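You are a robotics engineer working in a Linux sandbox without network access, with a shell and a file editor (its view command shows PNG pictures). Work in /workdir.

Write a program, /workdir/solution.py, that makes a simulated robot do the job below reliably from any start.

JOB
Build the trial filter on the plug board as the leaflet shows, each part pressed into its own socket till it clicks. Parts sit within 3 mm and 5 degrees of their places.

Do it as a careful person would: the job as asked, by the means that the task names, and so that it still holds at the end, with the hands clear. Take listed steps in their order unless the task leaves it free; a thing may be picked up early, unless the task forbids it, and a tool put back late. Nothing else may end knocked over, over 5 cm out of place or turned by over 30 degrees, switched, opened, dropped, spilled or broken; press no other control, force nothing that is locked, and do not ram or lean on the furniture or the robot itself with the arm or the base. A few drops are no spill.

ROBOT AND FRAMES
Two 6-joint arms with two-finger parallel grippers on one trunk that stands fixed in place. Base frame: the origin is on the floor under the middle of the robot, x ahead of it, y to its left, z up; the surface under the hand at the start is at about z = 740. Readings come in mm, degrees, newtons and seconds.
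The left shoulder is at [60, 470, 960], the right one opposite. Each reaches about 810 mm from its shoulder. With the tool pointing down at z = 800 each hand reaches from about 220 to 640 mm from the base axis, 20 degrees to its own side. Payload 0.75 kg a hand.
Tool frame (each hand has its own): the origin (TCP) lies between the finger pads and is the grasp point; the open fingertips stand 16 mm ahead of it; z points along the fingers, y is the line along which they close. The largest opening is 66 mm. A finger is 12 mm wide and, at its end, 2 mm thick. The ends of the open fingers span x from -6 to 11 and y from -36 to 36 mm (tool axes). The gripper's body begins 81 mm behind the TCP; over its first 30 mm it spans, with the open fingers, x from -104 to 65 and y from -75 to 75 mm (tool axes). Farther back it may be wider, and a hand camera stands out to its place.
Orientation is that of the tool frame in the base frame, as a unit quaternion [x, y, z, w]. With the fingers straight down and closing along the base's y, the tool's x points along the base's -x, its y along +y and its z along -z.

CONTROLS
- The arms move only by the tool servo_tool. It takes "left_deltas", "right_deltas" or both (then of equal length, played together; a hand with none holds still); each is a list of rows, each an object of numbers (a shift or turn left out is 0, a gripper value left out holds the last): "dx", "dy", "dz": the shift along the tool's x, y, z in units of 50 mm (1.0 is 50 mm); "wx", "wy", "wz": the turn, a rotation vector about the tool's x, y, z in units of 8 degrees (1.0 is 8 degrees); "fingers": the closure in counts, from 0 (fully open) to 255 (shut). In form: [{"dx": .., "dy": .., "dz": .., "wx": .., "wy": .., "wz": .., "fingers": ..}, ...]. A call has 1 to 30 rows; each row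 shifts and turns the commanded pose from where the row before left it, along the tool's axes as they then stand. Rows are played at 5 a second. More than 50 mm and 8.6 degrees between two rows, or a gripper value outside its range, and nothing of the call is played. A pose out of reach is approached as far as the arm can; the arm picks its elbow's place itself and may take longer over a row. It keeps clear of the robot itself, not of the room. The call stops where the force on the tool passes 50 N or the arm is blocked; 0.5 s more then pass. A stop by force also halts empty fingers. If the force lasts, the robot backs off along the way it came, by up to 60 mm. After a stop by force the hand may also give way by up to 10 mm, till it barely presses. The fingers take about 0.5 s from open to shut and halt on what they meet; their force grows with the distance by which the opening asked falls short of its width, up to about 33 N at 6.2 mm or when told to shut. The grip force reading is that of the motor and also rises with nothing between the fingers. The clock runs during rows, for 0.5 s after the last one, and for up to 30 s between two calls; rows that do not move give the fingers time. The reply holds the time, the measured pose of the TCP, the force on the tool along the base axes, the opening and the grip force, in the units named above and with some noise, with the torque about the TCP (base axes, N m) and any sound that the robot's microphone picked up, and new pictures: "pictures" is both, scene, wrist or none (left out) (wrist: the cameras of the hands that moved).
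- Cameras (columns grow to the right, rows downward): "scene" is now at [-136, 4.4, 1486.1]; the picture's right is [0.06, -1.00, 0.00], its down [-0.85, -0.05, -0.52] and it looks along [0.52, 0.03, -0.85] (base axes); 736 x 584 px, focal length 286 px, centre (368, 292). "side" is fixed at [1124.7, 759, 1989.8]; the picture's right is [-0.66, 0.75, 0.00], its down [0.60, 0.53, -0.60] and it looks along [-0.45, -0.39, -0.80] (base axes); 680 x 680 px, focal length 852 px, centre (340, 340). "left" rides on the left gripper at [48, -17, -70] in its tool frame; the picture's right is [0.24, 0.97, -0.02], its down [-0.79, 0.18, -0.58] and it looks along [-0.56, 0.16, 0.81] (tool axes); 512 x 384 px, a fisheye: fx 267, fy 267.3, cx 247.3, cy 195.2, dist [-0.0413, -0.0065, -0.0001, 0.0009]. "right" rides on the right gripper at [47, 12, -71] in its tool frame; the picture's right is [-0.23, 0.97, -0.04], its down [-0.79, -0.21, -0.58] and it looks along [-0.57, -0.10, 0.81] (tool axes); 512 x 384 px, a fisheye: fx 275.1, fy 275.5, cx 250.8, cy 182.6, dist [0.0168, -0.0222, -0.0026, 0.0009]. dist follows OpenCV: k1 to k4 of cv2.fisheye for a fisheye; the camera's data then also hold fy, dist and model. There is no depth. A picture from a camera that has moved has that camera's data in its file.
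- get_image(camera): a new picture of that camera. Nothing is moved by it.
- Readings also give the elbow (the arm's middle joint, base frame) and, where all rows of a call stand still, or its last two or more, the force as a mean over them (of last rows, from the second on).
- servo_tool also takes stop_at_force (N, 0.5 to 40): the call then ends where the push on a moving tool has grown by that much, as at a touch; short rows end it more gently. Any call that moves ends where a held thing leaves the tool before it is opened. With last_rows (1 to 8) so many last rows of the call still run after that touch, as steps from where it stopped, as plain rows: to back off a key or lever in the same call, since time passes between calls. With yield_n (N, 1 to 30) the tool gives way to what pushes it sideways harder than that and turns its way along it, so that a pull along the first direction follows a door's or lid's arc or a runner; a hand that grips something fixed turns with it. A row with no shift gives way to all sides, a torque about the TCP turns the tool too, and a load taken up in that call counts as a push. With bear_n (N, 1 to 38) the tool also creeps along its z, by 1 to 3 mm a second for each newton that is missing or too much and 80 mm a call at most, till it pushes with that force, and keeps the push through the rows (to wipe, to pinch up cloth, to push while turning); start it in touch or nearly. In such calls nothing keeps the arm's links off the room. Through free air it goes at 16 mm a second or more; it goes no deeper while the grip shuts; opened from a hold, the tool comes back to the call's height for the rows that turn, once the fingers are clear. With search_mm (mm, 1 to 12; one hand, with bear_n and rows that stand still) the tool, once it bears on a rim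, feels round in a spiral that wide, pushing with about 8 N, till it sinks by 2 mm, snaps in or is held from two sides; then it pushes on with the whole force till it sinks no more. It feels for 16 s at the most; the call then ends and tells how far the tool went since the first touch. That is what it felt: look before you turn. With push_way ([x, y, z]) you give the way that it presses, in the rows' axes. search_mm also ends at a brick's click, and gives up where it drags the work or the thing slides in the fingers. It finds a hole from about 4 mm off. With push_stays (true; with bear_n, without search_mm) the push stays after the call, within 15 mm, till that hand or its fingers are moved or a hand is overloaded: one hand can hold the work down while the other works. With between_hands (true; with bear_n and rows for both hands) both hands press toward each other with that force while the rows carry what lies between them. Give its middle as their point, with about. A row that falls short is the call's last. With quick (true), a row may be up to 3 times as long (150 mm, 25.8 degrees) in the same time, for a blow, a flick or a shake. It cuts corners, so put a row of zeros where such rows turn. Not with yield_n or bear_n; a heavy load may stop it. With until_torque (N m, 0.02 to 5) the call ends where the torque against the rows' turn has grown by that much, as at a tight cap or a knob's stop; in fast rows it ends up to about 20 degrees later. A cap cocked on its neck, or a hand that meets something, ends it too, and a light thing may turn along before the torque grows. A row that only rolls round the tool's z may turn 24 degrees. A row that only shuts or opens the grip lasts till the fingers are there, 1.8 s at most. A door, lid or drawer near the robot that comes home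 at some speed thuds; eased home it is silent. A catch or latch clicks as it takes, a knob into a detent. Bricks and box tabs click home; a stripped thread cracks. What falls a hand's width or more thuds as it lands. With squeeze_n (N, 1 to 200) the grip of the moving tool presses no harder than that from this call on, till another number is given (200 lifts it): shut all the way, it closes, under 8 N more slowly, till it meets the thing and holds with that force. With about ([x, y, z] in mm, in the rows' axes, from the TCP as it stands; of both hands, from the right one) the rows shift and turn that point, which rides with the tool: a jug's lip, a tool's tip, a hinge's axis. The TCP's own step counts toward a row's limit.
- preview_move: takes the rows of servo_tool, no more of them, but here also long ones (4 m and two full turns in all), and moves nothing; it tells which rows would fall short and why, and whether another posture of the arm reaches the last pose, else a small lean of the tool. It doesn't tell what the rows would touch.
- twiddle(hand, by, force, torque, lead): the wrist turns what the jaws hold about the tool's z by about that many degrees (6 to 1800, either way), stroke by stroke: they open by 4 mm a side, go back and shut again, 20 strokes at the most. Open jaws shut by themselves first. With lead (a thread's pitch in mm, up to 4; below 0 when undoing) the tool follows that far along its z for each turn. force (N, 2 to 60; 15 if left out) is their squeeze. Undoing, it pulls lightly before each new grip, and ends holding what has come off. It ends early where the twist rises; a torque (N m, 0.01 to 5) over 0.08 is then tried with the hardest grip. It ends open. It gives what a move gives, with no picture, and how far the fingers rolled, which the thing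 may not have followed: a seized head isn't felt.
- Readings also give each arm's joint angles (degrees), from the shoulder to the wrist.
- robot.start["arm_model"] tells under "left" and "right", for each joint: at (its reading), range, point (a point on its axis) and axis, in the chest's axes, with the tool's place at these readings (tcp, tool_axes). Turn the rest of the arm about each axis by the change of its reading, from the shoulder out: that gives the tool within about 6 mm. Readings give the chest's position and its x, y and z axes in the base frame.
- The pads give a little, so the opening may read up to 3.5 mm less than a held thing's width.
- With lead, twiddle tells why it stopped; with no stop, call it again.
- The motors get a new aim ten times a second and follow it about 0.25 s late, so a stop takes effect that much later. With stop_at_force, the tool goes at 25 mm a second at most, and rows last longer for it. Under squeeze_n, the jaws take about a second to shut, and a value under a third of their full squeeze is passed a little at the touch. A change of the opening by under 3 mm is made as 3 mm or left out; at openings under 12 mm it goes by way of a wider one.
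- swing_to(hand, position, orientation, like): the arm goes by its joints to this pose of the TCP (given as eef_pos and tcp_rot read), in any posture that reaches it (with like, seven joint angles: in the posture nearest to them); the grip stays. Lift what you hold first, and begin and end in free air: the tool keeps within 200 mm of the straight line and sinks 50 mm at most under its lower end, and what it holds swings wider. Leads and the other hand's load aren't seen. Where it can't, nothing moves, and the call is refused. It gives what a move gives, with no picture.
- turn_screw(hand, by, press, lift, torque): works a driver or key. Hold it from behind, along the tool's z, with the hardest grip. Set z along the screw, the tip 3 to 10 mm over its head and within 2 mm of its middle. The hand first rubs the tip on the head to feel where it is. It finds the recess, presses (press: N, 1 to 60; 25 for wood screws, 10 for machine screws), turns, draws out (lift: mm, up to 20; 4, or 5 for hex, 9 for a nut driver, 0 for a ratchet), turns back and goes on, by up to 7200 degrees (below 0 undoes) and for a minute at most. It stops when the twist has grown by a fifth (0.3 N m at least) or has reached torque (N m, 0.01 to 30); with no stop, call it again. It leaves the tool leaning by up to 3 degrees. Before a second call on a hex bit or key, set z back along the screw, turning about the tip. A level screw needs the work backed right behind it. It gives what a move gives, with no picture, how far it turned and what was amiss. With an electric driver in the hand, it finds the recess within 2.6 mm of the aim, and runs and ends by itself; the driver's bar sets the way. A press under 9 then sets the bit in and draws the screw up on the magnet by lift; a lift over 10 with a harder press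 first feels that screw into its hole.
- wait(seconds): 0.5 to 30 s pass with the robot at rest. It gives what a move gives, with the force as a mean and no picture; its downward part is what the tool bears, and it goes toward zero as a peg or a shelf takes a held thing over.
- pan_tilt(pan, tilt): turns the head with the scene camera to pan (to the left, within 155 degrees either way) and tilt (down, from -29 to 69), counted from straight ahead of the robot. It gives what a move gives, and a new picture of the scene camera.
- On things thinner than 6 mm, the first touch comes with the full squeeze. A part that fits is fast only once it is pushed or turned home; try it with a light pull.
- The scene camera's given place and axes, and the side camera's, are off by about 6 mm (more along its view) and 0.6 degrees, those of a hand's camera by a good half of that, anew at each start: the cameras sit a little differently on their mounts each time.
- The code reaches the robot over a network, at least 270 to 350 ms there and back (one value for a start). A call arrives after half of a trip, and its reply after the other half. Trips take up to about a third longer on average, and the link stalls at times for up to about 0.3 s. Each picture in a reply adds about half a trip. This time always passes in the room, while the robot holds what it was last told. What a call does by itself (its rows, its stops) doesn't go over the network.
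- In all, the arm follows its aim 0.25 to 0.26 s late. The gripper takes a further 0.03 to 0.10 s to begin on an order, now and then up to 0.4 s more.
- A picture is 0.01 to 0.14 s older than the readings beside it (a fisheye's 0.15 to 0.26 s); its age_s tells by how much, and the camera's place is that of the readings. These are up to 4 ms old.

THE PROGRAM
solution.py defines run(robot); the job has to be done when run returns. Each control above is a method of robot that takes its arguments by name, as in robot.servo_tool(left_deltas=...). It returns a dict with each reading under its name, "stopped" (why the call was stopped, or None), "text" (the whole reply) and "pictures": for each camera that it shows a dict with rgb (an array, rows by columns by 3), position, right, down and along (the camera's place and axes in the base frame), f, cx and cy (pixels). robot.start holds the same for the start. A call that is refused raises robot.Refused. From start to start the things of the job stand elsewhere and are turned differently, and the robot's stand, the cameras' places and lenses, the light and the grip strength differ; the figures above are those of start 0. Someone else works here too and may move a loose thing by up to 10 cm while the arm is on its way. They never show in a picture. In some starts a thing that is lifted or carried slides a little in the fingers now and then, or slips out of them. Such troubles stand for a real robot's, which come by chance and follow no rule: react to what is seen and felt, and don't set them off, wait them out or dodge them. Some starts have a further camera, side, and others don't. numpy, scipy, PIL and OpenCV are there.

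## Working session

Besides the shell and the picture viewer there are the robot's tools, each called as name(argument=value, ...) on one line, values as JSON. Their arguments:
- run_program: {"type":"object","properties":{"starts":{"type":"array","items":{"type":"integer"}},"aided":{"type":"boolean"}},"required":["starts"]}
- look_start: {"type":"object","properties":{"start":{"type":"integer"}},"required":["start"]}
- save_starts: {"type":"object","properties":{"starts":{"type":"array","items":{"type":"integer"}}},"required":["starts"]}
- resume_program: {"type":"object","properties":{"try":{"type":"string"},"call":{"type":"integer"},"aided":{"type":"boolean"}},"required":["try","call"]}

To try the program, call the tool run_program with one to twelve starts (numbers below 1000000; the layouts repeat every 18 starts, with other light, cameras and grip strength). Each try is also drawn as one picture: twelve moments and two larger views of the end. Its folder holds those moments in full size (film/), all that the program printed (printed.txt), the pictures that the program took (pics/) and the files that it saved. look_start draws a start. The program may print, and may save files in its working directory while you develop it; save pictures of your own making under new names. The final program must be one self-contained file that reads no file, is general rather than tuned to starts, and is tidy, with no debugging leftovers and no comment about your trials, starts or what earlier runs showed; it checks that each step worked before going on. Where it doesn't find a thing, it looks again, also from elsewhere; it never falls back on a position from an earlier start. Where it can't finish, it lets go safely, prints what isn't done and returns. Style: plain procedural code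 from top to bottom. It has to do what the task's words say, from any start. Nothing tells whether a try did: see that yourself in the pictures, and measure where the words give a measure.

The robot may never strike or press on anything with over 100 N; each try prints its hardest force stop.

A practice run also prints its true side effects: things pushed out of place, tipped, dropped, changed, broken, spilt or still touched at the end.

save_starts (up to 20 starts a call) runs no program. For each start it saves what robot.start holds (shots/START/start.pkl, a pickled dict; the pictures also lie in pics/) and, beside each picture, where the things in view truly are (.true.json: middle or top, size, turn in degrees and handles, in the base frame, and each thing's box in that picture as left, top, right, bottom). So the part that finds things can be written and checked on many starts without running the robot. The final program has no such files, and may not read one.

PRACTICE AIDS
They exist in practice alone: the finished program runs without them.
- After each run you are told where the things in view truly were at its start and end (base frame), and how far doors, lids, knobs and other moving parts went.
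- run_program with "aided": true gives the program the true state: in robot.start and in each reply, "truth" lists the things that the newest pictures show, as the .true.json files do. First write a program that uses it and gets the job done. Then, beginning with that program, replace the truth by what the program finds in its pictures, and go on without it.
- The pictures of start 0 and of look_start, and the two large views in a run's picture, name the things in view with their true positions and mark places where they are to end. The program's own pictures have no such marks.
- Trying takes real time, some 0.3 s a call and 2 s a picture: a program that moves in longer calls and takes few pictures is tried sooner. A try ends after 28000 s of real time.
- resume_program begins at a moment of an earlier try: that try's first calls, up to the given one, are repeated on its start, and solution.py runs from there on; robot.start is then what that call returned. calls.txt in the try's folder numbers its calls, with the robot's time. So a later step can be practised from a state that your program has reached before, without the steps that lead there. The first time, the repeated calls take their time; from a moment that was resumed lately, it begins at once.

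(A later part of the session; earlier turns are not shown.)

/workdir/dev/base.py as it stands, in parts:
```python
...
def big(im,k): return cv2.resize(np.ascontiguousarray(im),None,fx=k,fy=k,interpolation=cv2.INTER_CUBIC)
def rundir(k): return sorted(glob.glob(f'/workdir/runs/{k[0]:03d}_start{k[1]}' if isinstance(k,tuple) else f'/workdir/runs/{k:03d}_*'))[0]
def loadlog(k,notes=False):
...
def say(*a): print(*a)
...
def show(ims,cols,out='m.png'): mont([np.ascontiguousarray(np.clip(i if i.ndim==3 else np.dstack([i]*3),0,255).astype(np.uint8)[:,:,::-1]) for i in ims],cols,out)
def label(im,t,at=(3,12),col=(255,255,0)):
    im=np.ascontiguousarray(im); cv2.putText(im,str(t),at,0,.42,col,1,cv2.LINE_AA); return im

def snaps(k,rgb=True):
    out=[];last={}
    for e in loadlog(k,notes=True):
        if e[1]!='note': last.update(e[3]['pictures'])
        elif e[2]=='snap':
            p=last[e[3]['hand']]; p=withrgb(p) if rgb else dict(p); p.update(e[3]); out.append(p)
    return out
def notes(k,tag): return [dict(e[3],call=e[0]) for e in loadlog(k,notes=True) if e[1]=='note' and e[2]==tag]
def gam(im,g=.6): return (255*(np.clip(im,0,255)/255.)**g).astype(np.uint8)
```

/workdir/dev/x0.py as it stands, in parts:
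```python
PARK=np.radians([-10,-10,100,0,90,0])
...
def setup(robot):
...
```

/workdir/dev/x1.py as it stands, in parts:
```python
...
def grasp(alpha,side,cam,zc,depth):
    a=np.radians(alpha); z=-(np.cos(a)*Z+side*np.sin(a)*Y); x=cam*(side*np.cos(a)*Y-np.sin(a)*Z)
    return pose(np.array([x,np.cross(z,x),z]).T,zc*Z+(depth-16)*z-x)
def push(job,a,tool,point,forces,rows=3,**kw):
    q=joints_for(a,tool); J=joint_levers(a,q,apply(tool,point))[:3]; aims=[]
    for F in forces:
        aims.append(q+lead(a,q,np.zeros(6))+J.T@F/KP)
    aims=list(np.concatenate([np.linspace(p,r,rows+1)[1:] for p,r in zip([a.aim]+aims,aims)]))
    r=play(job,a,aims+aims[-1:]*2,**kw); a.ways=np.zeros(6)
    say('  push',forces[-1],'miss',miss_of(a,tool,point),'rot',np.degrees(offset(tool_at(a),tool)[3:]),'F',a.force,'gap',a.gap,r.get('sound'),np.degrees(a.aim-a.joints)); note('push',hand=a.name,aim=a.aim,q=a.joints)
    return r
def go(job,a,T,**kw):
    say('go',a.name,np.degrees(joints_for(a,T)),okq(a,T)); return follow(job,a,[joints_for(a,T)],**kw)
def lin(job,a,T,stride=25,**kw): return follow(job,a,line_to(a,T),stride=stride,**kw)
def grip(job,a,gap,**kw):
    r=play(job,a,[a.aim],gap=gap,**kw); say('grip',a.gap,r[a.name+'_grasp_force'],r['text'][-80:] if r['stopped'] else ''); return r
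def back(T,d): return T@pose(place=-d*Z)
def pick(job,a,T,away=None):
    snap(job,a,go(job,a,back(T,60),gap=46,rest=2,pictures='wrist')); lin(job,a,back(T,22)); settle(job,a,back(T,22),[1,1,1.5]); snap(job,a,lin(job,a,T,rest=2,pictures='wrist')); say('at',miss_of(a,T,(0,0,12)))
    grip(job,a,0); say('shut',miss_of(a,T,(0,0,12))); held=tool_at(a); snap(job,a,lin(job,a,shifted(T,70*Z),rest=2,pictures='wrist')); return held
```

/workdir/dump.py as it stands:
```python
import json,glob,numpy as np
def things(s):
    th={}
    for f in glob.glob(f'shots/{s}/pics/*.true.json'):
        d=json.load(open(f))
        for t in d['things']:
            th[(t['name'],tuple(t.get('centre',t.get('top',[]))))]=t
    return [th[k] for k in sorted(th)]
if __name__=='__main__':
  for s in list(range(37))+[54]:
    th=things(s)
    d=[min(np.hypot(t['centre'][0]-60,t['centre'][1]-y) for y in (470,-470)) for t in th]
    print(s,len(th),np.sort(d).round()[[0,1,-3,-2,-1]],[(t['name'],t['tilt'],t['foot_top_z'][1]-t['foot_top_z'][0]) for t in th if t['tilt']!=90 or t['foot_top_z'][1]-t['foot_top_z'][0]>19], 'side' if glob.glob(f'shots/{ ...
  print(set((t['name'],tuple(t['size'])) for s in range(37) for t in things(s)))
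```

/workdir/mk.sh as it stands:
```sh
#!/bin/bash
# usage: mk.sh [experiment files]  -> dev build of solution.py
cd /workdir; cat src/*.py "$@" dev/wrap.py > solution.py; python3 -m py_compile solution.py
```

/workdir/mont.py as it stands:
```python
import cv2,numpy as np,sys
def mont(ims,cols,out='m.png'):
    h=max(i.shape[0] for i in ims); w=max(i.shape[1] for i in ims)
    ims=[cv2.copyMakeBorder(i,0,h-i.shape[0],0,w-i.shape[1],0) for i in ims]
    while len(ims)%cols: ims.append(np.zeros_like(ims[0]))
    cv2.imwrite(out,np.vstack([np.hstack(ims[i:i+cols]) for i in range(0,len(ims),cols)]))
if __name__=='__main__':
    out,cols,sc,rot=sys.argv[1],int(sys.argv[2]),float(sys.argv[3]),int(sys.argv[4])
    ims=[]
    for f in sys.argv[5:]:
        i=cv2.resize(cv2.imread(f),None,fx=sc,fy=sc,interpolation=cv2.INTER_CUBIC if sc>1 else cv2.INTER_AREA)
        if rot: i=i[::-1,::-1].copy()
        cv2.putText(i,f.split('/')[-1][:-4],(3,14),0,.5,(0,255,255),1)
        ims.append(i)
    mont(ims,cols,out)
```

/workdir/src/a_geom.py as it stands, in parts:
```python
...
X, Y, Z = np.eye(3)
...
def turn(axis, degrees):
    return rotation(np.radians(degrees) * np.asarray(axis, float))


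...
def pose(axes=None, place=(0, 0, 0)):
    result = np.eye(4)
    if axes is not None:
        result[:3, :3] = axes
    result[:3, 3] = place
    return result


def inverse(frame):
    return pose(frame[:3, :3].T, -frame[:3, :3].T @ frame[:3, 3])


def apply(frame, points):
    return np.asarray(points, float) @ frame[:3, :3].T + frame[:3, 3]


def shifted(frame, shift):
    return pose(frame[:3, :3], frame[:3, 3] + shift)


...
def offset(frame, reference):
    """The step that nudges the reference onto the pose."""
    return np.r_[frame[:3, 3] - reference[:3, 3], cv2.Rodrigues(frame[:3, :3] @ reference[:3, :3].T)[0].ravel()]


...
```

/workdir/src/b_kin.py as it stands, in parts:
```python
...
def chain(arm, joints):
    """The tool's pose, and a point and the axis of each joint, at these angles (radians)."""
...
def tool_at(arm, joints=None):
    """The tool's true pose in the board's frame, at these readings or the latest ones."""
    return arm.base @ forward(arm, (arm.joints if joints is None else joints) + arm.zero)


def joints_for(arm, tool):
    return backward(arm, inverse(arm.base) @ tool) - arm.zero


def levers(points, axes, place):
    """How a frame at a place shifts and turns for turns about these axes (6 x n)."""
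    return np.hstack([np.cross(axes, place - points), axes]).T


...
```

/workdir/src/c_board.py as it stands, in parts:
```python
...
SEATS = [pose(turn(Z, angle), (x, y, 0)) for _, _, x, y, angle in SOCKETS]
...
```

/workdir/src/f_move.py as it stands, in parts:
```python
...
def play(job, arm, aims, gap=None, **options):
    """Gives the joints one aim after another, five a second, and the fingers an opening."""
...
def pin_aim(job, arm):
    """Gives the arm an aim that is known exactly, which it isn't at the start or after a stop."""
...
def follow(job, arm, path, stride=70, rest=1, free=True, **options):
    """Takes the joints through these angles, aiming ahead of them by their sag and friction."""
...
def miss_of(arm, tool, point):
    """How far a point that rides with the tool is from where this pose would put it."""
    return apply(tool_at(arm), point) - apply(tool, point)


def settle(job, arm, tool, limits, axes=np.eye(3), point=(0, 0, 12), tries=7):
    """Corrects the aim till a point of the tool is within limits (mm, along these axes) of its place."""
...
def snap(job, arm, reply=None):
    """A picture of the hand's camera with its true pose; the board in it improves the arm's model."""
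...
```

run_program(starts=[0])

```text
start 0: the program ran to its end; ended at 263 s after 146 calls; force stops 0; side effects: none; picture: runs/011_start0/film.png
truly, at the start (base frame, mm): fuse plug middle [323.0, -105.0, 749.0], turned -90.0 degrees; large choke middle [481.0, -290.0, 749.0], turned -82.0 degrees; small choke middle [335.0, 402.0, 749.0], turned 122.0 degrees; line link middle [243.0, 550.0, 749.0], turned 3.0 degrees; neutral link middle [638.0, -251.0, 749.0], turned -30.0 degrees; large choke middle [635.0, 494.0, 749.0], turned 34.0 degrees; small choke middle [468.0, 473.0, 774.0], turned -179.0 degrees; neutral link middle [257.0, -1.0, 749.0], turned -14.0 degrees; earth link middle [693.0, 383.0, 749.0], turned 128.0 degrees; ferrite plug middle [557.0, -108.0, 749.0], turned 38.0 degrees; earth link middle [275.0, 193.0, 749.0], turned 151.0 degrees; earth link middle [416.0, 619.0, 749.0], turned -162.0 degrees; varistor plug middle [573.0, 91.0, 749.0], turned 155.0 degrees; resistor plug middle [311.0, 626.0, 749.0], turned 89.0 degrees; film capacitor middle [501.0, -101.0, 749.0], turned -108.0 degrees; film capacitor middle [483.0, 404.0, 749.0], turned -11.0 degrees
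truly, at the end (base frame, mm): fuse plug middle [323.0, -105.0, 749.0], turned -90.0 degrees; large choke middle [481.0, -290.0, 749.0], turned -82.0 degrees; small choke middle [335.0, 402.0, 749.0], turned 122.0 degrees; line link middle [243.0, 550.0, 749.0], turned 3.0 degrees; neutral link middle [638.0, -251.0, 749.0], turned -30.0 degrees; large choke middle [635.0, 494.0, 749.0], turned 34.0 degrees; small choke middle [383.0, 89.0, 784.0], turned -90.0 degrees; neutral link middle [332.0, 29.0, 775.0], turned -91.0 degrees; earth link middle [693.0, 383.0, 749.0], turned 128.0 degrees; ferrite plug middle [557.0, -108.0, 749.0], turned 38.0 degrees; earth link middle [275.0, 193.0, 749.0], turned 151.0 degrees; earth link middle [416.0, 619.0, 749.0], turned -162.0 degrees; varistor plug middle [573.0, 91.0, 749.0], turned 155.0 degrees; resistor plug middle [311.0, 626.0, 749.0], turned 89.0 degrees; film capacitor middle [501.0, -101.0, 749.0], turned -108.0 degrees; film capacitor middle [483.0, 404.0, 749.0], turned -11.0 degrees
joint angles: [59.4, 29.0, 0.0, 101.9, -28.1, 19.4, -29.1]
right_elbow: [161.1, -300.0, 1193.9]
left joints allow a turn about the tool's z of: [250.0, -100.0]
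chest position: [0.4, -0.4, 960.1]
chest axes: [[1.0, 0.0, -0.0003], [0.0, 1.0, 0.0004], [0.0003, -0.0004, 1.0]]
head pan, tilt: [3.5, 58.7]n.py", line 751, in lin
    def lin(job,a,T,stride=25,**kw): return follow(job,a,line_to(a,T),stride=stride,**kw)
                                            ~~~~~~^^^^^^^^^^^^^^^^^^^^^^^^^^^^^^^^^^^^^^^
  File "solution.py", line 658, in follow
    reply = play(job, arm, aims + aims[-1:] * rest, **options)
  File "solution.py", line 604, in play
    reply = take_readings(job, job.robot.servo_tool(**{arm.name + "_deltas": rows}, **options))
                               ~~~~~~~~~~~~~~~~~~~~^^^^^^^^^^^^^^^^^^^^^^^^^^^^^^^^^^^^^^^^^^^
  File "solution.py", line 795, in call
    r=getattr(s._r,name)(**kw); s.n+=1; s._put(name,kw,r); return r
           ~~~~~~~~~~~~^^
Refused: row 1 steps farther than a row can; nothing moved

calls 145 pics 42 real 235s cpu 4s
```

```bash
cd /workdir && awk -F'[[ ]' '$2>=24' runs/011_start0/say.txt | grep -v -e snap -e settle | cut -c1-190
```

```text
[24 72s] go left [ -12.2   24.   104.2   20.7   57.2 -114.5] True
[27 78s] at [-0.7 -0.6  0.5]
[28 80s] grip 33.00 32.70 
[28 80s] shut [-0.8 -0.3  0.2]
[29 82s] go left [ 58.   28.1  90.4 -23.5  51.4  69.5] True
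[30 86s] go right [ 59.2  29.  101.3 -28.   19.4 -29. ] True
[33 93s] OFF (3, 0)
[36 95s] down [ 0.1 -0.5  0.2]
[37 97s]   push [-0. -0. -3.] miss [-0.3 -1.8  0. ] rot [-0.4 -0.   0.5] F [0.3 0.4 4.7] gap 33.00 None [-0.  -1.2  0.   0.1 -0.3 -0.1]
[38 99s]   push [-0. -0. -6.] miss [-0.2 -2.4 -0. ] rot [-0.9 -0.3  0.7] F [1.3 1.  7.2] gap 33.00 None [ 0.1 -0.8  0.2  0.2 -0.1  0.4]
[40 101s] up [-0.7 -0.2 14.8]
[45 108s] OFF (0, 3)
[46 109s] down [-1.   0.4  0.2]
[47 111s]   push [-0. -0. -3.] miss [-1.2 -1.3  0.2] rot [-0.2 -0.1  0.3] F [-0.9  0.5  6.1] gap 32.60 None [ 0.  -0.9 -0.4  0.4  0.2 -0.1]
[48 113s]   push [-0. -0. -6.] miss [-0.5 -3.9 -0.7] rot [-0.9 -0.4  0.7] F [2.4 2.2 0.7] gap 32.60 None [ 0.1 -0.6 -0.2  0.1  0.2  0.1]
[50 115s] up [-0.6 -0.  16.1]
[51 117s] OFF (0, -3)
[52 118s] down [ 0.4  0.5 -0.1]
[53 120s]   push [-0. -0. -3.] miss [ 0.1 -0.6  0.1] rot [-0.3 -0.1 -0. ] F [1.3 1.5 4.8] gap 32.60 None [ 0.1 -1.1  0.   0.2  0.   0.4]
[54 122s]   push [-0. -0. -6.] miss [-0.2 -1.7 -0. ] rot [-0.7 -0.4  0.6] F [4.2 2.4 6.6] gap 32.60 None [ 0.1 -0.7  0.1  0.4  0.1  0.2]
[56 124s] up [-1.2  0.3 13.4]
[57 126s] OFF (2, 0)
[58 127s] down [0.2 0.  0.3]
[59 129s]   push [-0. -0. -3.] miss [ 1.2 -1.4 -0.1] rot [-0.3 -0.1  0.1] F [2.1 2.1 4.3] gap 32.60 None [-0.1 -1.2  0.1  0.2 -0.   0.1]
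[60 131s]   push [-0. -0. -6.] miss [ 1.  -2.2  0.1] rot [-0.7 -0.5  0.4] F [0.6 1.3 6.6] gap 32.60 None [ 0.1 -0.7  0.2  0.2  0.2  0.4]
[62 133s] up [-1.5 -0.4 14.9]
[70 143s] OFF (0, 2)
[71 144s] down [-1.5 -1.4 -0.5]
[72 146s]   push [-0. -0. -3.] miss [-1.3 -2.1 -0.4] rot [-0.3 -0.1  0.4] F [ 0.2  0.6 -0.2] gap 32.60 None [ 0.  -0.9 -0.5  0.3  0.2 -0.2]
[73 148s]   push [-0. -0. -6.] miss [-1.  -2.5 -0.7] rot [-0.5 -0.3  0.5] F [2.4 3.8 1.4] gap 32.60 None [ 0.1 -0.6 -0.3  0.8  0.4 -0.1]
[75 150s] up [-1.4 -0.1 15.1]
[83 161s] OFF (0, -2)
[84 162s] down [ 0.  -0.3 -0.1]
[85 164s]   push [-0. -0. -3.] miss [-0.2 -0.8  0.1] rot [ 0.  -0.1  0.1] F [2.3 1.5 5.1] gap 32.60 None [-0.  -1.  -0.4  0.7  0.3 -0.2]
[86 166s]   push [-0. -0. -6.] miss [-0.4 -2.1  0. ] rot [-0.5 -0.4  0.5] F [3.1 2.7 6.5] gap 32.60 None [ 0.1 -0.5 -0.2  0.6  0.3  0.1]
[88 168s] up [ 0.7 -1.5 15.4]
[89 170s] OFF (1, 0)
[90 171s] down [0.7 0.6 1.2]
[91 173s]   push [-0. -0. -3.] miss [ 0.9 -1.3  0.1] rot [-0.3 -0.5  0.5] F [3.  1.6 1.1] gap 32.60 None [ 0.  -1.  -0.2  0.1  0.2 -0.2]
[92 175s]   push [-0. -0. -6.] miss [-0.1 -3.   0. ] rot [-0.7 -0.3  0.4] F [3.  1.4 7.1] gap 32.60 None [ 0.  -0.6 -0.1  0.4  0.1  0.3]
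[94 177s] up [-1.4 -0.2 15.4]
[102 187s] OFF (0, 0)
[105 190s] down [0.3 0.7 0.5]
[106 192s]   push [-0. -0. -3.] miss [-0.1 -1.3 -0.7] rot [-0.4 -0.3  0.3] F [1.6 2.6 0.5] gap 32.60 None [ 0.1 -1.  -0.3  0.1  0.3  0.1]
[107 193s]   push [-0. -0. -6.] miss [-0.4 -1.  -1.3] rot [-0.3 -0.4  0.3] F [5.3 7.8 2.3] gap 32.60 None [ 0.1 -0.7 -0.2  1.   0.7 -0.1]
[109 196s]   push [ -0.  -0. -10.] miss [ 0.1 -0.2  6.9] rot [-0.4 -1.2  0.8] F [3.1 6.5 6.3] gap 32.60 None [ 0.4  0.9 -0.2  1.2  0.6  0.3]
[110 198s]   push [ -0.  -0. -14.] miss [ 0.2 -0.3  6.4] rot [-0.6 -1.3  0.9] F [ 1.5  8.  11.4] gap 32.60 None [0.5 1.2 0.1 1.9 0.7 0.5]
[111 200s]   push [ -0.  -0. -18.] miss [ 0.1 -1.2  5.6] rot [-1.3 -1.7  1.3] F [ 4.4 12.2 12.1] gap 32.60 None [0.7 1.6 0.4 1.7 0.9 1.1]
[112 201s]   push [ -0.  -0. -22.] miss [ 0.4 -1.7  5.3] rot [-1.7 -2.1  1.5] F [ 5.4 11.6 13.6] gap 32.60 None [0.9 2.1 0.7 1.9 1.2 1.5]
[113 203s]   push [ -0.  -0. -26.] miss [ 0.6 -1.9  5. ] rot [-2.  -2.4  2. ] F [ 4.7 16.1 18.9] gap 33.00 None [1.1 2.5 0.9 2.4 1.5 1.5]
[114 205s]   push [ -0.  -0. -30.] miss [ 0.5 -2.2  4.6] rot [-2.3 -2.6  2.3] F [ 7.8 18.4 19.5] gap 33.00 None [1.2 3.  1.2 3.1 1.6 1.5]
[115 207s]   push [ -0.  -0. -35.] miss [ 0.8 -3.5  4. ] rot [-3.1 -3.3  3.4] F [10.5 23.1 22.7] gap 33.30 None [1.4 3.5 1.5 3.  1.8 1.5]
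[117 210s]   push [0. 0. 0.] miss [-0.3 -1.6  3.9] rot [-0.2 -0.7  1.3] F [-3.8 -2.3 -2.6] gap 33.00 None [-0.  -0.7 -0.8 -0.6 -0.1 -1. ]
[118 211s] grip 41.90 0.10 
[122 221s] go right [ 67.5  34.4  72.5  -2.8  75.1 -10.7] True
[123 225s] go right [ 67.4  39.7  77.2  -2.8  65.1 -10.7] True
[129 235s] at [ 0.6  0.4 -0.3]
[130 237s] grip 32.60 33.10 
[130 237s] shut [ 0.4  0.7 -0.3]
[131 239s] go right [62.5 52.5 49.7 -2.8 79.7 60.5] True
[133 244s] laid [-0.9  1.   5.1]
[134 245s] grip 43.80 0.10 
[135 247s] go right [ 88.3  44.5  80.1 -75.4  77.5 -60.1] True
[136 252s] go right [ 88.2  55.9  77.8 -77.8  75.  -51.1] True
```

```bash
cd /workdir && tail -12 runs/011_start0/say.txt | cut -c1-150; cat > dev/t15.py <<'E'
from base import *
L=loadlog(11)
print(L[137][3]['text'][:420]); print([k for k in L[115][3]]); print(set(k for e in L for k in e[3])-set(L[0][3]))
A=SimpleNamespace(**notes((10,0),'arms')[0]['arms'][0])
D=[];T=[]
for n in notes(11,'push'):
    r=L[n['call']][3]; tool,pts,ax=chain(A,n['q']); J=levers(pts,ax,tool[:3,3])
    T.append(-J.T@np.r_[np.array(r['left_ft_force'])/1000,r['left_moment']]); D.append(n['aim']-n['q'])
D=np.array(D);T=np.array(T)
for j in range(6):
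    c=np.polyfit(D[:,j],T[:,j],1); print(j,c,np.std(T[:,j]-np.polyval(c,D[:,j])))
print(np.c_[np.degrees(D),T][-10:])
S=snaps(11); ims=[label(gam(p['rgb'],.8)[::-1,::-1],p['call']) for p in S if p['call'] in (29,34,35,49,108,116,119,120,135)]
show(ims,3)
E
python3 dev/t15.py
```

```text
[134 245s] grip 43.80 0.10 
[135 247s]    snap right 135 149 [-0.2 -0.1  0.4 -0.1 -0.1 -0.1]
[135 247s] go right [ 88.3  44.5  80.1 -75.4  77.5 -60.1] True
[136 252s] go right [ 88.2  55.9  77.8 -77.8  75.  -51.1] True
[137 253s]    snap right 137 271 [-0.4  0.2  0.2 -0.1 -0.2 -0.1]
[138 255s]    settle [ -5.8  -7.1 113. ] [   9.  -140.5   27.8   34.1   25.9  -89.3]
[139 256s]    settle [ -6.5  -6.7 112.9] [   8.7 -140.3   28.6   31.1   23.9  -89.1]
[140 257s]    settle [ -6.5  -6.7 112.9] [   8.7 -140.3   28.6   31.1   23.9  -89.1]
[141 258s]    settle [ -6.5  -6.7 112.9] [   8.7 -140.3   28.6   31.1   23.9  -89.1]
[142 259s]    settle [ -6.5  -6.7 112.9] [   8.7 -140.3   28.6   31.1   23.9  -89.1]
[143 260s]    settle [ -6.5  -6.7 112.9] [   8.7 -140.3   28.6   31.1   23.9  -89.1]
[144 261s]    settle [ -6.5  -6.7 112.9] [   8.7 -140.3   28.6   31.1   23.9  -89.1]
time: 252.9
left_eef_pos: [361.0, 525.9, 1065.2]
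left_tcp_rot: [-0.085, 0.996, -0.001, 0.0]
left_ft_force: [3.8, 0.6, 1.9]
left_moment: [0.05, -0.09, 0.03]
left_finger_gap: 41.9
left_grasp_force: 0.1
left_joint angles: [-10.6, -10.1, 0.0, 100.3, 0.1, 89.8, -0.9]
left_elbow: [65.9, 470.9, 1266.0]
right_eef_pos: [262.7, 33.2, 901.3]
right_tcp_rot: [0.814, 0.02, 0.581, 0.001]
right_ft_force: [0.5, 0.3, 1.9]
right_moment
['stopped', 'text', 'time', 'left_eef_pos', 'left_tcp_rot', 'left_ft_force', 'left_mean force', 'left_moment', 'left_finger_gap', 'left_grasp_force', 'left_joint angles', 'left_elbow', 'right_eef_pos', 'right_tcp_rot', 'right_ft_force', 'right_mean force', 'right_moment', 'right_finger_gap', 'right_grasp_force', 'right_joint angles', 'right_elbow', "left joints allow a turn about the tool's z of", 'chest position', 'chest axes', 'head pan, tilt', 'pictures']
{"left joints allow a turn about the tool's z of", 'right_mean force', "right joints allow a turn about the tool's z of", 'taken', 'right hand out of reach, approached as far as the arm can', 'left_mean force'}
0 [198.66   0.02] 0.4481655467255144
1 [153.47   4.41] 1.5847447851206824
2 [394.23   3.56] 1.357430700669148
3 [62.97  0.06] 0.21406404538028304
4 [113.97   0.22] 0.4269665079178496
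5 [15.38  0.03] 0.060467887930272975
[[ 0.07 -1.04 -0.27  0.1   0.28  0.07  0.48  0.76  1.23  0.31  0.51  0.01]
 [ 0.13 -0.71 -0.25  0.97  0.67 -0.06  1.15  2.95  4.28  1.11  1.82  0.05]
 [ 0.38  0.87 -0.24  1.19  0.62  0.3   1.39  4.31  4.21  1.15  1.18  0.11]
 [ 0.46  1.22  0.11  1.88  0.74  0.49  2.22  6.87  5.51  1.85  1.21  0.35]
 [ 0.74  1.65  0.41  1.69  0.95  1.08  2.93  8.05  7.55  2.25  2.05  0.34]
 [ 0.93  2.1   0.67  1.93  1.23  1.51  2.29  9.08  8.37  2.15  2.53  0.35]
 [ 1.06  2.54  0.93  2.4   1.45  1.48  4.12 12.04 10.57  3.01  2.85  0.47]
 [ 1.16  2.95  1.2   3.05  1.58  1.48  4.03 12.88 12.09  3.15  3.5   0.47]
 [ 1.42  3.5   1.54  2.99  1.82  1.49  5.03 15.46 14.99  3.65  4.57  0.41]
 [-0.01 -0.69 -0.76 -0.58 -0.08 -1.03  0.56 -2.03 -2.37 -0.57 -0.92 -0.28]]
```

View /workdir/m.png

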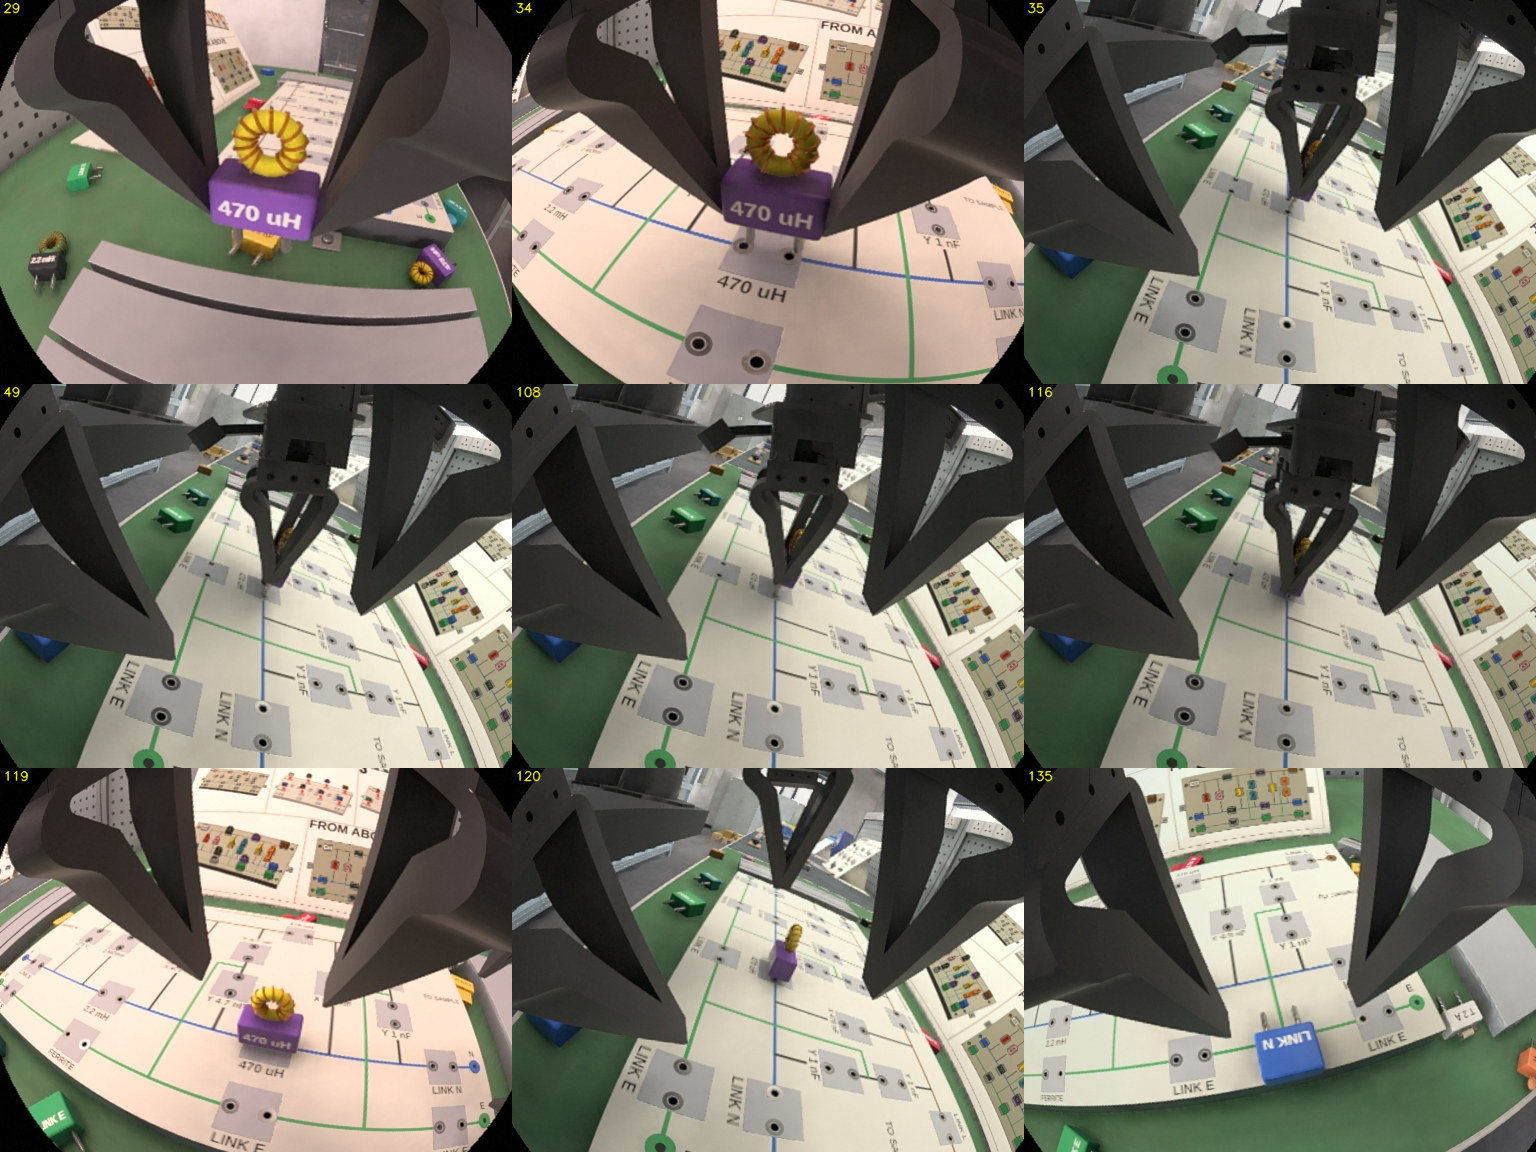

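```bash
cd /workdir && python3 - <<'E'
import sys; sys.path.insert(0,'/workdir/dev')
from base import *
L=loadlog(11)
for i in (136,137,138):
    r=L[i][3]; print({k:v for k,v in r.items() if k.startswith('right')})
print(L[0][3]['arm_model']['right']['range'])
E
```

```text
{'right_eef_pos': [263.2, 32.7, 900.8], 'right_tcp_rot': [0.815, 0.019, 0.58, 0.003], 'right_ft_force': [0.6, 6.4, 0.3], 'right_moment': [0.06, 0.35, -0.35], 'right_finger_gap': 43.8, 'right_grasp_force': 0.0, 'right_joint angles': [88.3, 44.0, 0.0, 80.1, -75.4, 77.3, -59.6], 'right_elbow': [66.8, -219.0, 1133.9], "right joints allow a turn about the tool's z of": [230.0, -110.0]}
{'right_eef_pos': [262.7, 33.2, 901.3], 'right_tcp_rot': [0.814, 0.02, 0.581, 0.001], 'right_ft_force': [0.5, 0.3, 1.9], 'right_moment': [-0.13, 0.22, 0.07], 'right_finger_gap': 46.7, 'right_grasp_force': 0.1, 'right_joint angles': [88.4, 44.0, 0.0, 80.2, -75.6, 77.3, -59.5], 'right_elbow': [67.0, -219.1, 1135.0], 'right hand out of reach, approached as far as the arm can': "row 1 (row 1: the arm would meet the robot's body; short by 12.0 mm and 0.0 degrees)", "right joints allow a turn about the tool's z of": [0.0, 0.0]}
{'right_eef_pos': [291.9, 36.7, 905.4], 'right_tcp_rot': [0.814, 0.012, 0.581, -0.007], 'right_ft_force': [0.3, 1.0, 1.0], 'right_moment': [0.0, -0.01, -0.13], 'right_finger_gap': 46.7, 'right_grasp_force': 0.0, 'right_joint angles': [85.1, 44.2, 0.0, 78.8, -77.2, 74.6, -60.0], 'right_elbow': [81.1, -218.9, 1134.2], 'right hand out of reach, approached as far as the arm can': "row 5 (row 5: the arm would meet the robot's body; short by 4.0 mm and 0.0 degrees)", "right joints allow a turn about the tool's z of": [0.0, 0.0]}
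[[-175.0, 175.0], [-104.0, 70.0], [0.0, 0.0], [2.0, 178.0], [-175.0, 175.0], [-105.0, 126.0], [-175.0, 175.0]]
```

View /workdir/runs/011_start0/film.png

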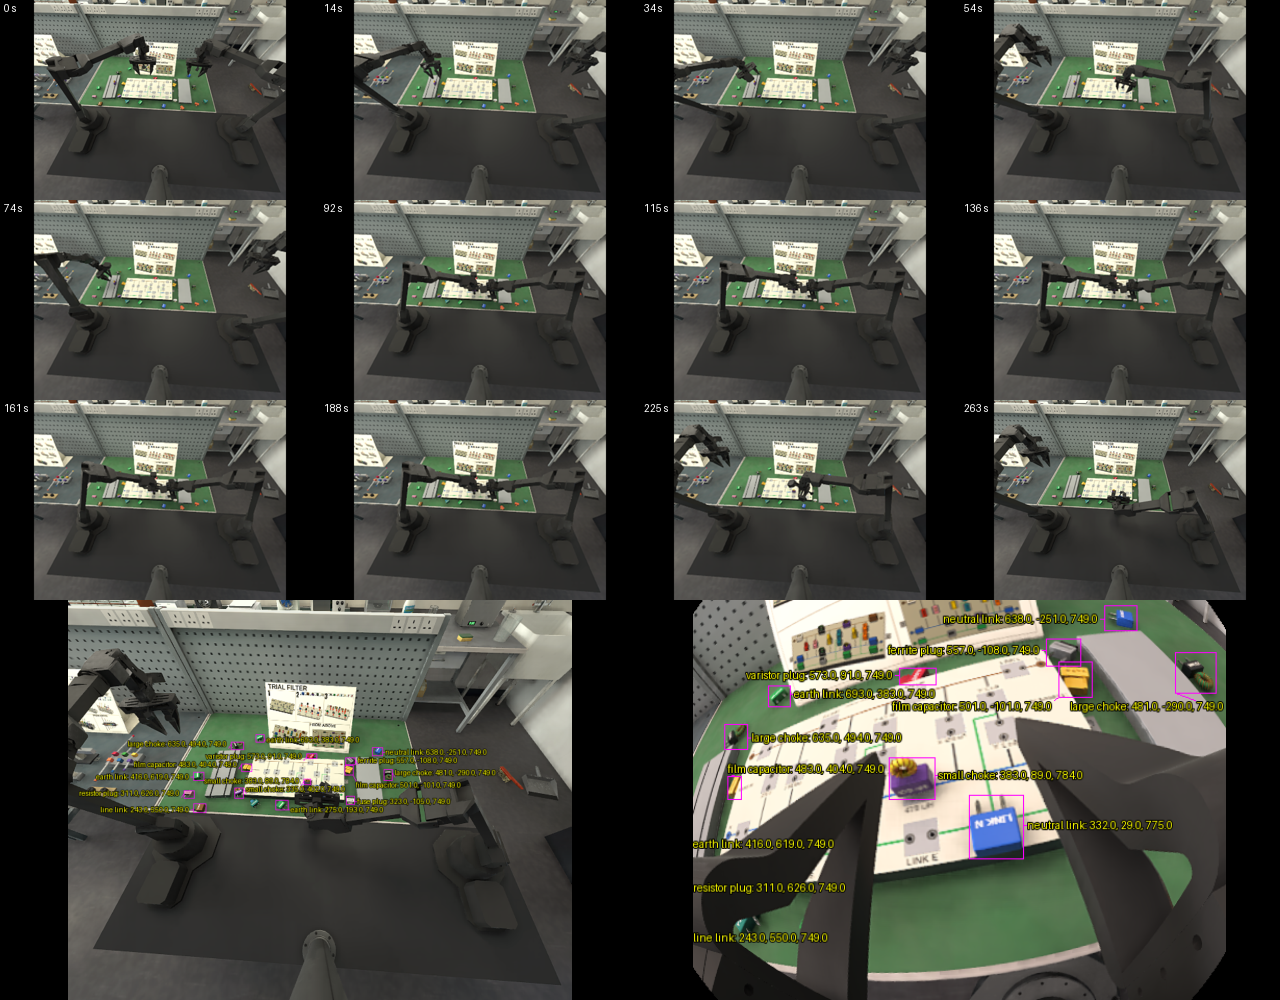

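```bash
cd /workdir && sed -i 's/^KP=.*/KP=np.array([190,240,410,63,140,16])*1000/' dev/x1.py && python3 - <<'E'
s=open('/workdir/dev/x1.py').read()
s=s.replace("'F',a.force,'gap',a.gap,r.get('sound'),np.degrees(a.aim-a.joints))","'F',a.base[:3,:3]@r[a.name+'_mean force'],extra(r))")
s+='''
def extra(r): return {k:v for k,v in r.items() if v and not k.startswith(('left_','right_','left joints','right joints','chest','head','pictures','text','time','taken'))}
'''
open('/workdir/dev/x1.py','w').write(s)
E
cat > dev/e9.py <<'E'
def run(robot):
    job=setup(robot); L,R=job.arms; GT=pickle.load(open('/workdir/dev/gt.pkl','rb'))[0]
    for a,i,u,yaw,seat,zc in ((R,10,120,45,7,14),(L,1,0,-45,1,14)):
        P=GT[i][1]; Q=pose(turn(Z,yaw)@np.array([X,Z,-Y]).T,(u,-120,8.5))@pose(place=-zc*Z)
        G=min([grasp(90,1,c,zc,6) for c in (1,-1)],key=lambda G:max(abs(joints_for(a,W@G)[5]) for W in (P,Q)))
        go(job,a,back(P@G,130)); pick(job,a,P@G)
        go(job,a,shifted(Q@G,50*Z)); lin(job,a,shifted(Q@G,-2*Z),free=False); say('laid',miss_of(a,Q@G,(0,0,12))); grip(job,a,44); lin(job,a,shifted(Q@G,70*Z))
        G=grasp(40,1,1,9,6); go(job,a,shifted(back(Q@G,60),60*Z)); G=inverse(Q)@pick(job,a,Q@G); G[0,3]=0; tip=apply(inverse(G),(0,0,-15)); S=SEATS[seat]@pose(turn(Z,180))
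        go(job,a,shifted(S@G,70*Z))
        for off,f in (((0,0),6),((1.5,1.5),6),((-2,-1),6),((1,-2),32)):
            T=shifted(S@G,[*off,17]); lin(job,a,T); settle(job,a,T,[.7,.7,1],point=tip); snap(job,a); say('OFF',off,miss_of(a,S@G,tip))
            if a is R:
                r=play(job,a,[a.aim]*3,bear_n=f,search_mm=4,push_way=(-Z@T[:3,:3]).tolist()); say('search',miss_of(a,S@G,tip),np.degrees(offset(tool_at(a),S@G)[3:]),a.force,extra(r)); snap(job,a)
                if f>10: grip(job,a,42)
                a.aim=a.joints; lin(job,a,shifted(T,25*Z),free=False); say('up',miss_of(a,shifted(T,25*Z),tip)); pin_aim(job,a)
            else:
                T=shifted(S@G,[*off,9]); lin(job,a,T,free=False); say('down',miss_of(a,S@G,tip),a.force)
                for rad in (1,2,3):
                    if miss_of(a,S@G,tip)[2]<12: break
                    follow(job,a,[joints_for(a,shifted(T,rad*turn(Z,w)@X)) for w in range(0,400,30)],stride=1,free=False); say('circle',rad,miss_of(a,S@G,tip),a.force)
                snap(job,a)
                if f>10:
                    for f in (8,14,20,26,32,38):
                        T=shifted(S@G,miss_of(a,S@G,tip)); push(job,a,T,tip,[-f*Z]); say('     now',miss_of(a,S@G,tip))
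                    snap(job,a); push(job,a,shifted(S@G,miss_of(a,S@G,tip)),tip,[0*Z],rows=5); grip(job,a,42)
                lin(job,a,shifted(S@G,42*Z),free=False)
        snap(job,a); follow(job,a,[PARK])
E
./mk.sh dev/x0.py dev/x1.py dev/e9.py
```

```text
(no output)
```

run_program(starts=[0])

```text
start 0: the program ran to its end; ended at 458 s after 192 calls; force stops 5, the hardest at 63 N; side effects: none; picture: runs/012_start0/film.png
truly, at the start (base frame, mm): fuse plug middle [323.0, -105.0, 749.0], turned -90.0 degrees; large choke middle [481.0, -290.0, 749.0], turned -82.0 degrees; small choke middle [335.0, 402.0, 749.0], turned 122.0 degrees; line link middle [243.0, 550.0, 749.0], turned 3.0 degrees; neutral link middle [638.0, -251.0, 749.0], turned -30.0 degrees; large choke middle [635.0, 494.0, 749.0], turned 34.0 degrees; small choke middle [468.0, 473.0, 774.0], turned -179.0 degrees; neutral link middle [257.0, -1.0, 749.0], turned -14.0 degrees; earth link middle [693.0, 383.0, 749.0], turned 128.0 degrees; ferrite plug middle [557.0, -108.0, 749.0], turned 38.0 degrees; earth link middle [275.0, 193.0, 749.0], turned 151.0 degrees; earth link middle [416.0, 619.0, 749.0], turned -162.0 degrees; varistor plug middle [573.0, 91.0, 749.0], turned 155.0 degrees; resistor plug middle [311.0, 626.0, 749.0], turned 89.0 degrees; film capacitor middle [501.0, -101.0, 749.0], turned -108.0 degrees; film capacitor middle [483.0, 404.0, 749.0], turned -11.0 degrees
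truly, at the end (base frame, mm): fuse plug middle [323.0, -105.0, 749.0], turned -90.0 degrees; large choke middle [481.0, -290.0, 749.0], turned -82.0 degrees; small choke middle [335.0, 402.0, 749.0], turned 122.0 degrees; line link middle [243.0, 550.0, 749.0], turned 3.0 degrees; neutral link middle [638.0, -251.0, 749.0], turned -30.0 degrees; large choke middle [635.0, 494.0, 749.0], turned 34.0 degrees; small choke middle [468.0, 473.0, 774.0], turned -179.0 degrees; neutral link middle [255.0, 61.0, 749.0], turned -14.0 degrees; earth link middle [693.0, 383.0, 749.0], turned 128.0 degrees; ferrite plug middle [557.0, -108.0, 749.0], turned 38.0 degrees; earth link middle [275.0, 193.0, 749.0], turned 151.0 degrees; earth link middle [334.0, 142.0, 775.0], turned -135.0 degrees; varistor plug middle [573.0, 91.0, 749.0], turned 155.0 degrees; resistor plug middle [311.0, 626.0, 749.0], turned 89.0 degrees; film capacitor middle [501.0, -101.0, 749.0], turned -108.0 degrees; film capacitor middle [483.0, 404.0, 749.0], turned -11.0 degrees
calls 192 pics 50 real 293s cpu 5s
```

```bash
cd /workdir && awk -F'[[ ]' '$2>=24' runs/012_start0/say.txt | grep -v -e snap -e settle -e True| cut -c1-330
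```

```text
[28 80s] at [-0.   0.2  1.6]
[29 81s] grip 0.00 25.60 
[29 81s] shut [ 0.4 -0.1  0.4]
[32 88s] laid [ 0.7  0.8 -1.3]
[33 89s] grip 44.50 0.10 
[45 110s] at [ 1.2  0.5 27.3]
[46 111s] grip 0.00 25.80 
[46 111s] shut [ 1.2  0.6 27.3]
[57 129s] OFF (0, 0) [-1.8  0.1 17.2]
[58 149s] search [5.4 0.3 0.4] [-0.3 -0.2  1. ] [-5.8 -2.3  5.8] {'the right tool went since the first touch': [-1.3, -6.8, 0.0]}
[60 151s] up [1.9 4.7 9.9]
[70 163s] OFF (1.5, 1.5) [ 1.   1.7 17.5]
[71 182s] search [6.2 1.1 1.2] [0.6 0.4 0.5] [-6.6  2.   7. ] {'the right tool went since the first touch': [-1.0, -3.9, 0.0]}
[73 184s] up [0.8 1.4 6.3]
[83 196s] OFF (-2, -1) [-2.4 -0.5 17.9]
[84 210s] search [9.8 2.4 0.6] [0.1 0.5 1. ] [ 1.5 -5.7  5. ] {'the right tool went since the first touch': [3.1, -11.4, 0.0]}
[86 212s] up [3.4 9.6 2.9]
[89 215s] OFF (1, -2) [ 1.5 -2.3 16.8]
[90 231s] search [12.2 -5.4  0.9] [0.3 0.5 1.9] [-11.1  -2.8   6. ] {'the right tool went since the first touch': [-3.3, -11.4, 0.0]}
[92 233s] grip 41.00 0.10 
[93 235s] up [8.9 9.2 3.8]
[100 249s] at [-0.1  0.9 -0.1]
[101 251s] grip 32.60 33.10 
[101 251s] shut [ 0.   0.8 -0.3]
[104 259s] laid [0.7 0.  1.7]
[105 260s] grip 43.80 0.00 
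[106 262s] go left [  56.8   -0.4  147.9 -155.3   17.8  -18. ] False
[107 266s] go left [  56.8   14.7  148.8 -167.1   32.9   -4.9] False
[117 280s] at [  9.   24.4 126.1]
[118 281s] grip 0.00 24.70 
[118 281s] shut [ 10.1  24.1 126.9]
[123 295s] STOPPED stopped in row 2 (left hand): the force on the tool passed its limit at 63 N (the readings are from after the stop); the commanded pose is now the measured one
[124 295s] OFF (0, 0) [-14.8 -54.8  -2.6]
[125 298s] STOPPED stopped in row 7 (left hand): the force on the tool passed its limit at 56 N (the readings are from after the stop); the commanded pose is now the measured one
[125 298s] down [  1.6 -19.1  18.5] [2.8 2.7 2.4]
[127 307s] circle 1 [ 9.6 -0.3 27.1] [-11.4 -23.9  26.1]
[129 315s] circle 2 [ 8.1  3.2 28.5] [-12.7 -21.3  28.5]
[131 324s] circle 3 [ 8.8  4.6 28.1] [-12.2 -19.1  25.6]
[138 334s] STOPPED stopped in row 2 (left hand): the force on the tool passed its limit at 58 N (the readings are from after the stop); the commanded pose is now the measured one
[139 334s] OFF (1.5, 1.5) [ 4.6  4.1 27.2]
[140 336s] down [ 5.8  4.6 27.4] [-13.5 -19.7  25.4]
[141 342s] circle 1 [ 9.5  7.1 28.3] [ -6.5 -11.6  18.3]
[143 350s] circle 2 [ 8.6  7.3 29. ] [-10.5 -15.   22.5]
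[145 360s] circle 3 [ 7.   6.6 28.4] [-13.1 -21.3  29.9]
[155 372s] STOPPED stopped in row 2 (left hand): the force on the tool passed its limit at 54 N (the readings are from after the stop); the commanded pose is now the measured one
[156 372s] OFF (-2, -1) [ 0.5  3.3 27.2]
[157 375s] down [ 1.1  3.4 28.2] [ -9.5 -12.6  22.4]
[158 380s] circle 1 [ 4.9  4.5 28.6] [ -6.2 -11.7  18.9]
[160 388s] circle 2 [ 6.2  5.5 28.2] [ -7.5 -12.4  18.2]
[162 398s] circle 3 [ 4.8  4.6 28.5] [-13.2 -19.6  30.9]
[172 411s] STOPPED stopped in row 2 (left hand): the force on the tool passed its limit at 57 N (the readings are from after the stop); the commanded pose is now the measured one
[173 411s] OFF (1, -2) [ 4.   1.5 26.9]
[174 413s] down [ 3.8  1.7 27.7] [-15.3 -19.5  25.6]
[175 419s] circle 1 [ 9.6  3.6 28.3] [ -7.5 -13.   19.9]
[177 427s] circle 2 [ 8.9  3.3 28.7] [ -9.2 -13.9  19.9]
[179 436s] circle 3 [ 8.1  1.7 28.4] [-14.8 -22.8  28.6]
[181 439s]   push [-0. -0. -8.] miss [-3.1 -1.3 -4.4] rot [-0.5  0.1  0.3] F [0.7 2.4 1.3] {'stops so far': '5, the hardest at 63 N'}
[181 439s]      now [ 4.9  0.4 24. ]
[182 441s]   push [ -0.  -0. -14.] miss [ 0.2 -0.1  0.1] rot [-0.3 -1.1  0.4] F [-0.3 -0.3 10.4] {'stops so far': '5, the hardest at 63 N'}
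[182 441s]      now [ 5.2  0.4 24.1]
[183 442s]   push [ -0.  -0. -20.] miss [-1.5 -0.2 -0.7] rot [-0.7 -1.3  0.8] F [ 3.   8.2 10.2] {'stops so far': '5, the hardest at 63 N'}
[183 442s]      now [ 3.7  0.1 23.3]
[184 444s]   push [ -0.  -0. -26.] miss [-0.5  0.1 -0.2] rot [-0.7 -1.9  1.1] F [ 2.9  6.1 18.7] {'stops so far': '5, the hardest at 63 N'}
[184 444s]      now [ 3.1  0.2 23.1]
[185 446s]   push [ -0.  -0. -32.] miss [-0.4 -0.  -0.5] rot [-0.8 -2.   1.3] F [ 4.5 10.3 25.2] {'stops so far': '5, the hardest at 63 N'}
[185 446s]      now [ 2.7  0.2 22.6]
[186 448s]   push [ -0.  -0. -38.] miss [-1.5 -0.  -0.4] rot [-1.  -2.5  1.8] F [ 4.8 11.  33.2] {'stops so far': '5, the hardest at 63 N'}
[186 448s]      now [ 1.2  0.2 22.2]
[188 451s]   push [0. 0. 0.] miss [3.4 1.4 4.2] rot [ 0.2 -1.1 -0.1] F [ 0.6  1.  -1.2] {'stops so far': '5, the hardest at 63 N'}
[189 452s] grip 41.60 0.10 
```

```bash
cd /workdir && cat > dev/t15.py <<'E'
from base import *
L=loadlog(12)
for e in L:
    for k,v in e[3].items():
        if 'reach' in k and e[0] in (36,37,38,45,107,108,120,121): print(e[0],k[:5],v,e[3][k.split()[0]+'_eef_pos'],e[3][k.split()[0]+'_joint angles'])
for i in (131,186): print({k:v for k,v in L[i][3].items() if k.startswith('left_')})
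S=snaps(12); print([p['call'] for p in S][15:]); ims=[label(gam(p['rgb'],.8)[::-1,::-1],p['call']) for p in S if p['call'] in (25,28,45,124,187)]
f=sorted(glob.glob(rundir(12)+'/film/*')); print(f[-5:])
ims.append(big(cv2.imread(f[10])[120:380,100:440,::-1],1.5))
show(ims,3)
E
python3 dev/t15.py
```

```text
36 right row 2 (row 2: the arm would meet the robot's body; short by 8.0 mm and 0.0 degrees) [298.3, -3.8, 851.1] [70.6, 25.9, 0.0, 113.7, -110.6, 21.8, -56.1]
108 left  row 2 (row 2: the arm would meet the robot's body; short by 12.0 mm and 0.0 degrees) [284.2, 175.0, 852.7] [56.7, 5.6, 0.0, 148.2, -161.9, 23.6, -11.3]
{'left_eef_pos': [379.1, 187.5, 783.8], 'left_tcp_rot': [0.027, 0.938, -0.056, 0.342], 'left_ft_force': [-18.9, 12.3, 25.7], 'left_moment': [0.29, 0.12, 0.16], 'left_finger_gap': 1.3, 'left_grasp_force': 4.0, 'left_joint angles': [53.4, 26.1, 0.0, 127.0, -100.7, 26.4, 144.3], 'left_elbow': [171.0, 320.9, 1202.8]}
{'left_eef_pos': [375.0, 191.6, 784.2], 'left_tcp_rot': [0.009, 0.945, -0.059, 0.321], 'left_ft_force': [11.8, -5.5, 32.0], 'left_mean force': [11.05, -5.11, 33.13], 'left_moment': [-0.08, -0.46, 0.0], 'left_finger_gap': 0.0, 'left_grasp_force': 0.0, 'left_joint angles': [52.7, 24.9, 0.0, 127.4, -96.1, 24.4, 141.5], 'left_elbow': [168.9, 326.1, 1207.0]}
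[28, 30, 36, 45, 47, 57, 59, 70, 72, 83, 85, 89, 91, 95, 98, 100, 102, 108, 117, 119, 124, 132, 139, 146, 156, 163, 173, 180, 187, 191]
['/workdir/runs/012_start0/film/07_209s.png', '/workdir/runs/012_start0/film/08_259s.png', '/workdir/runs/012_start0/film/09_322s.png', '/workdir/runs/012_start0/film/10_380s.png', '/workdir/runs/012_start0/film/11_458s.png']
```

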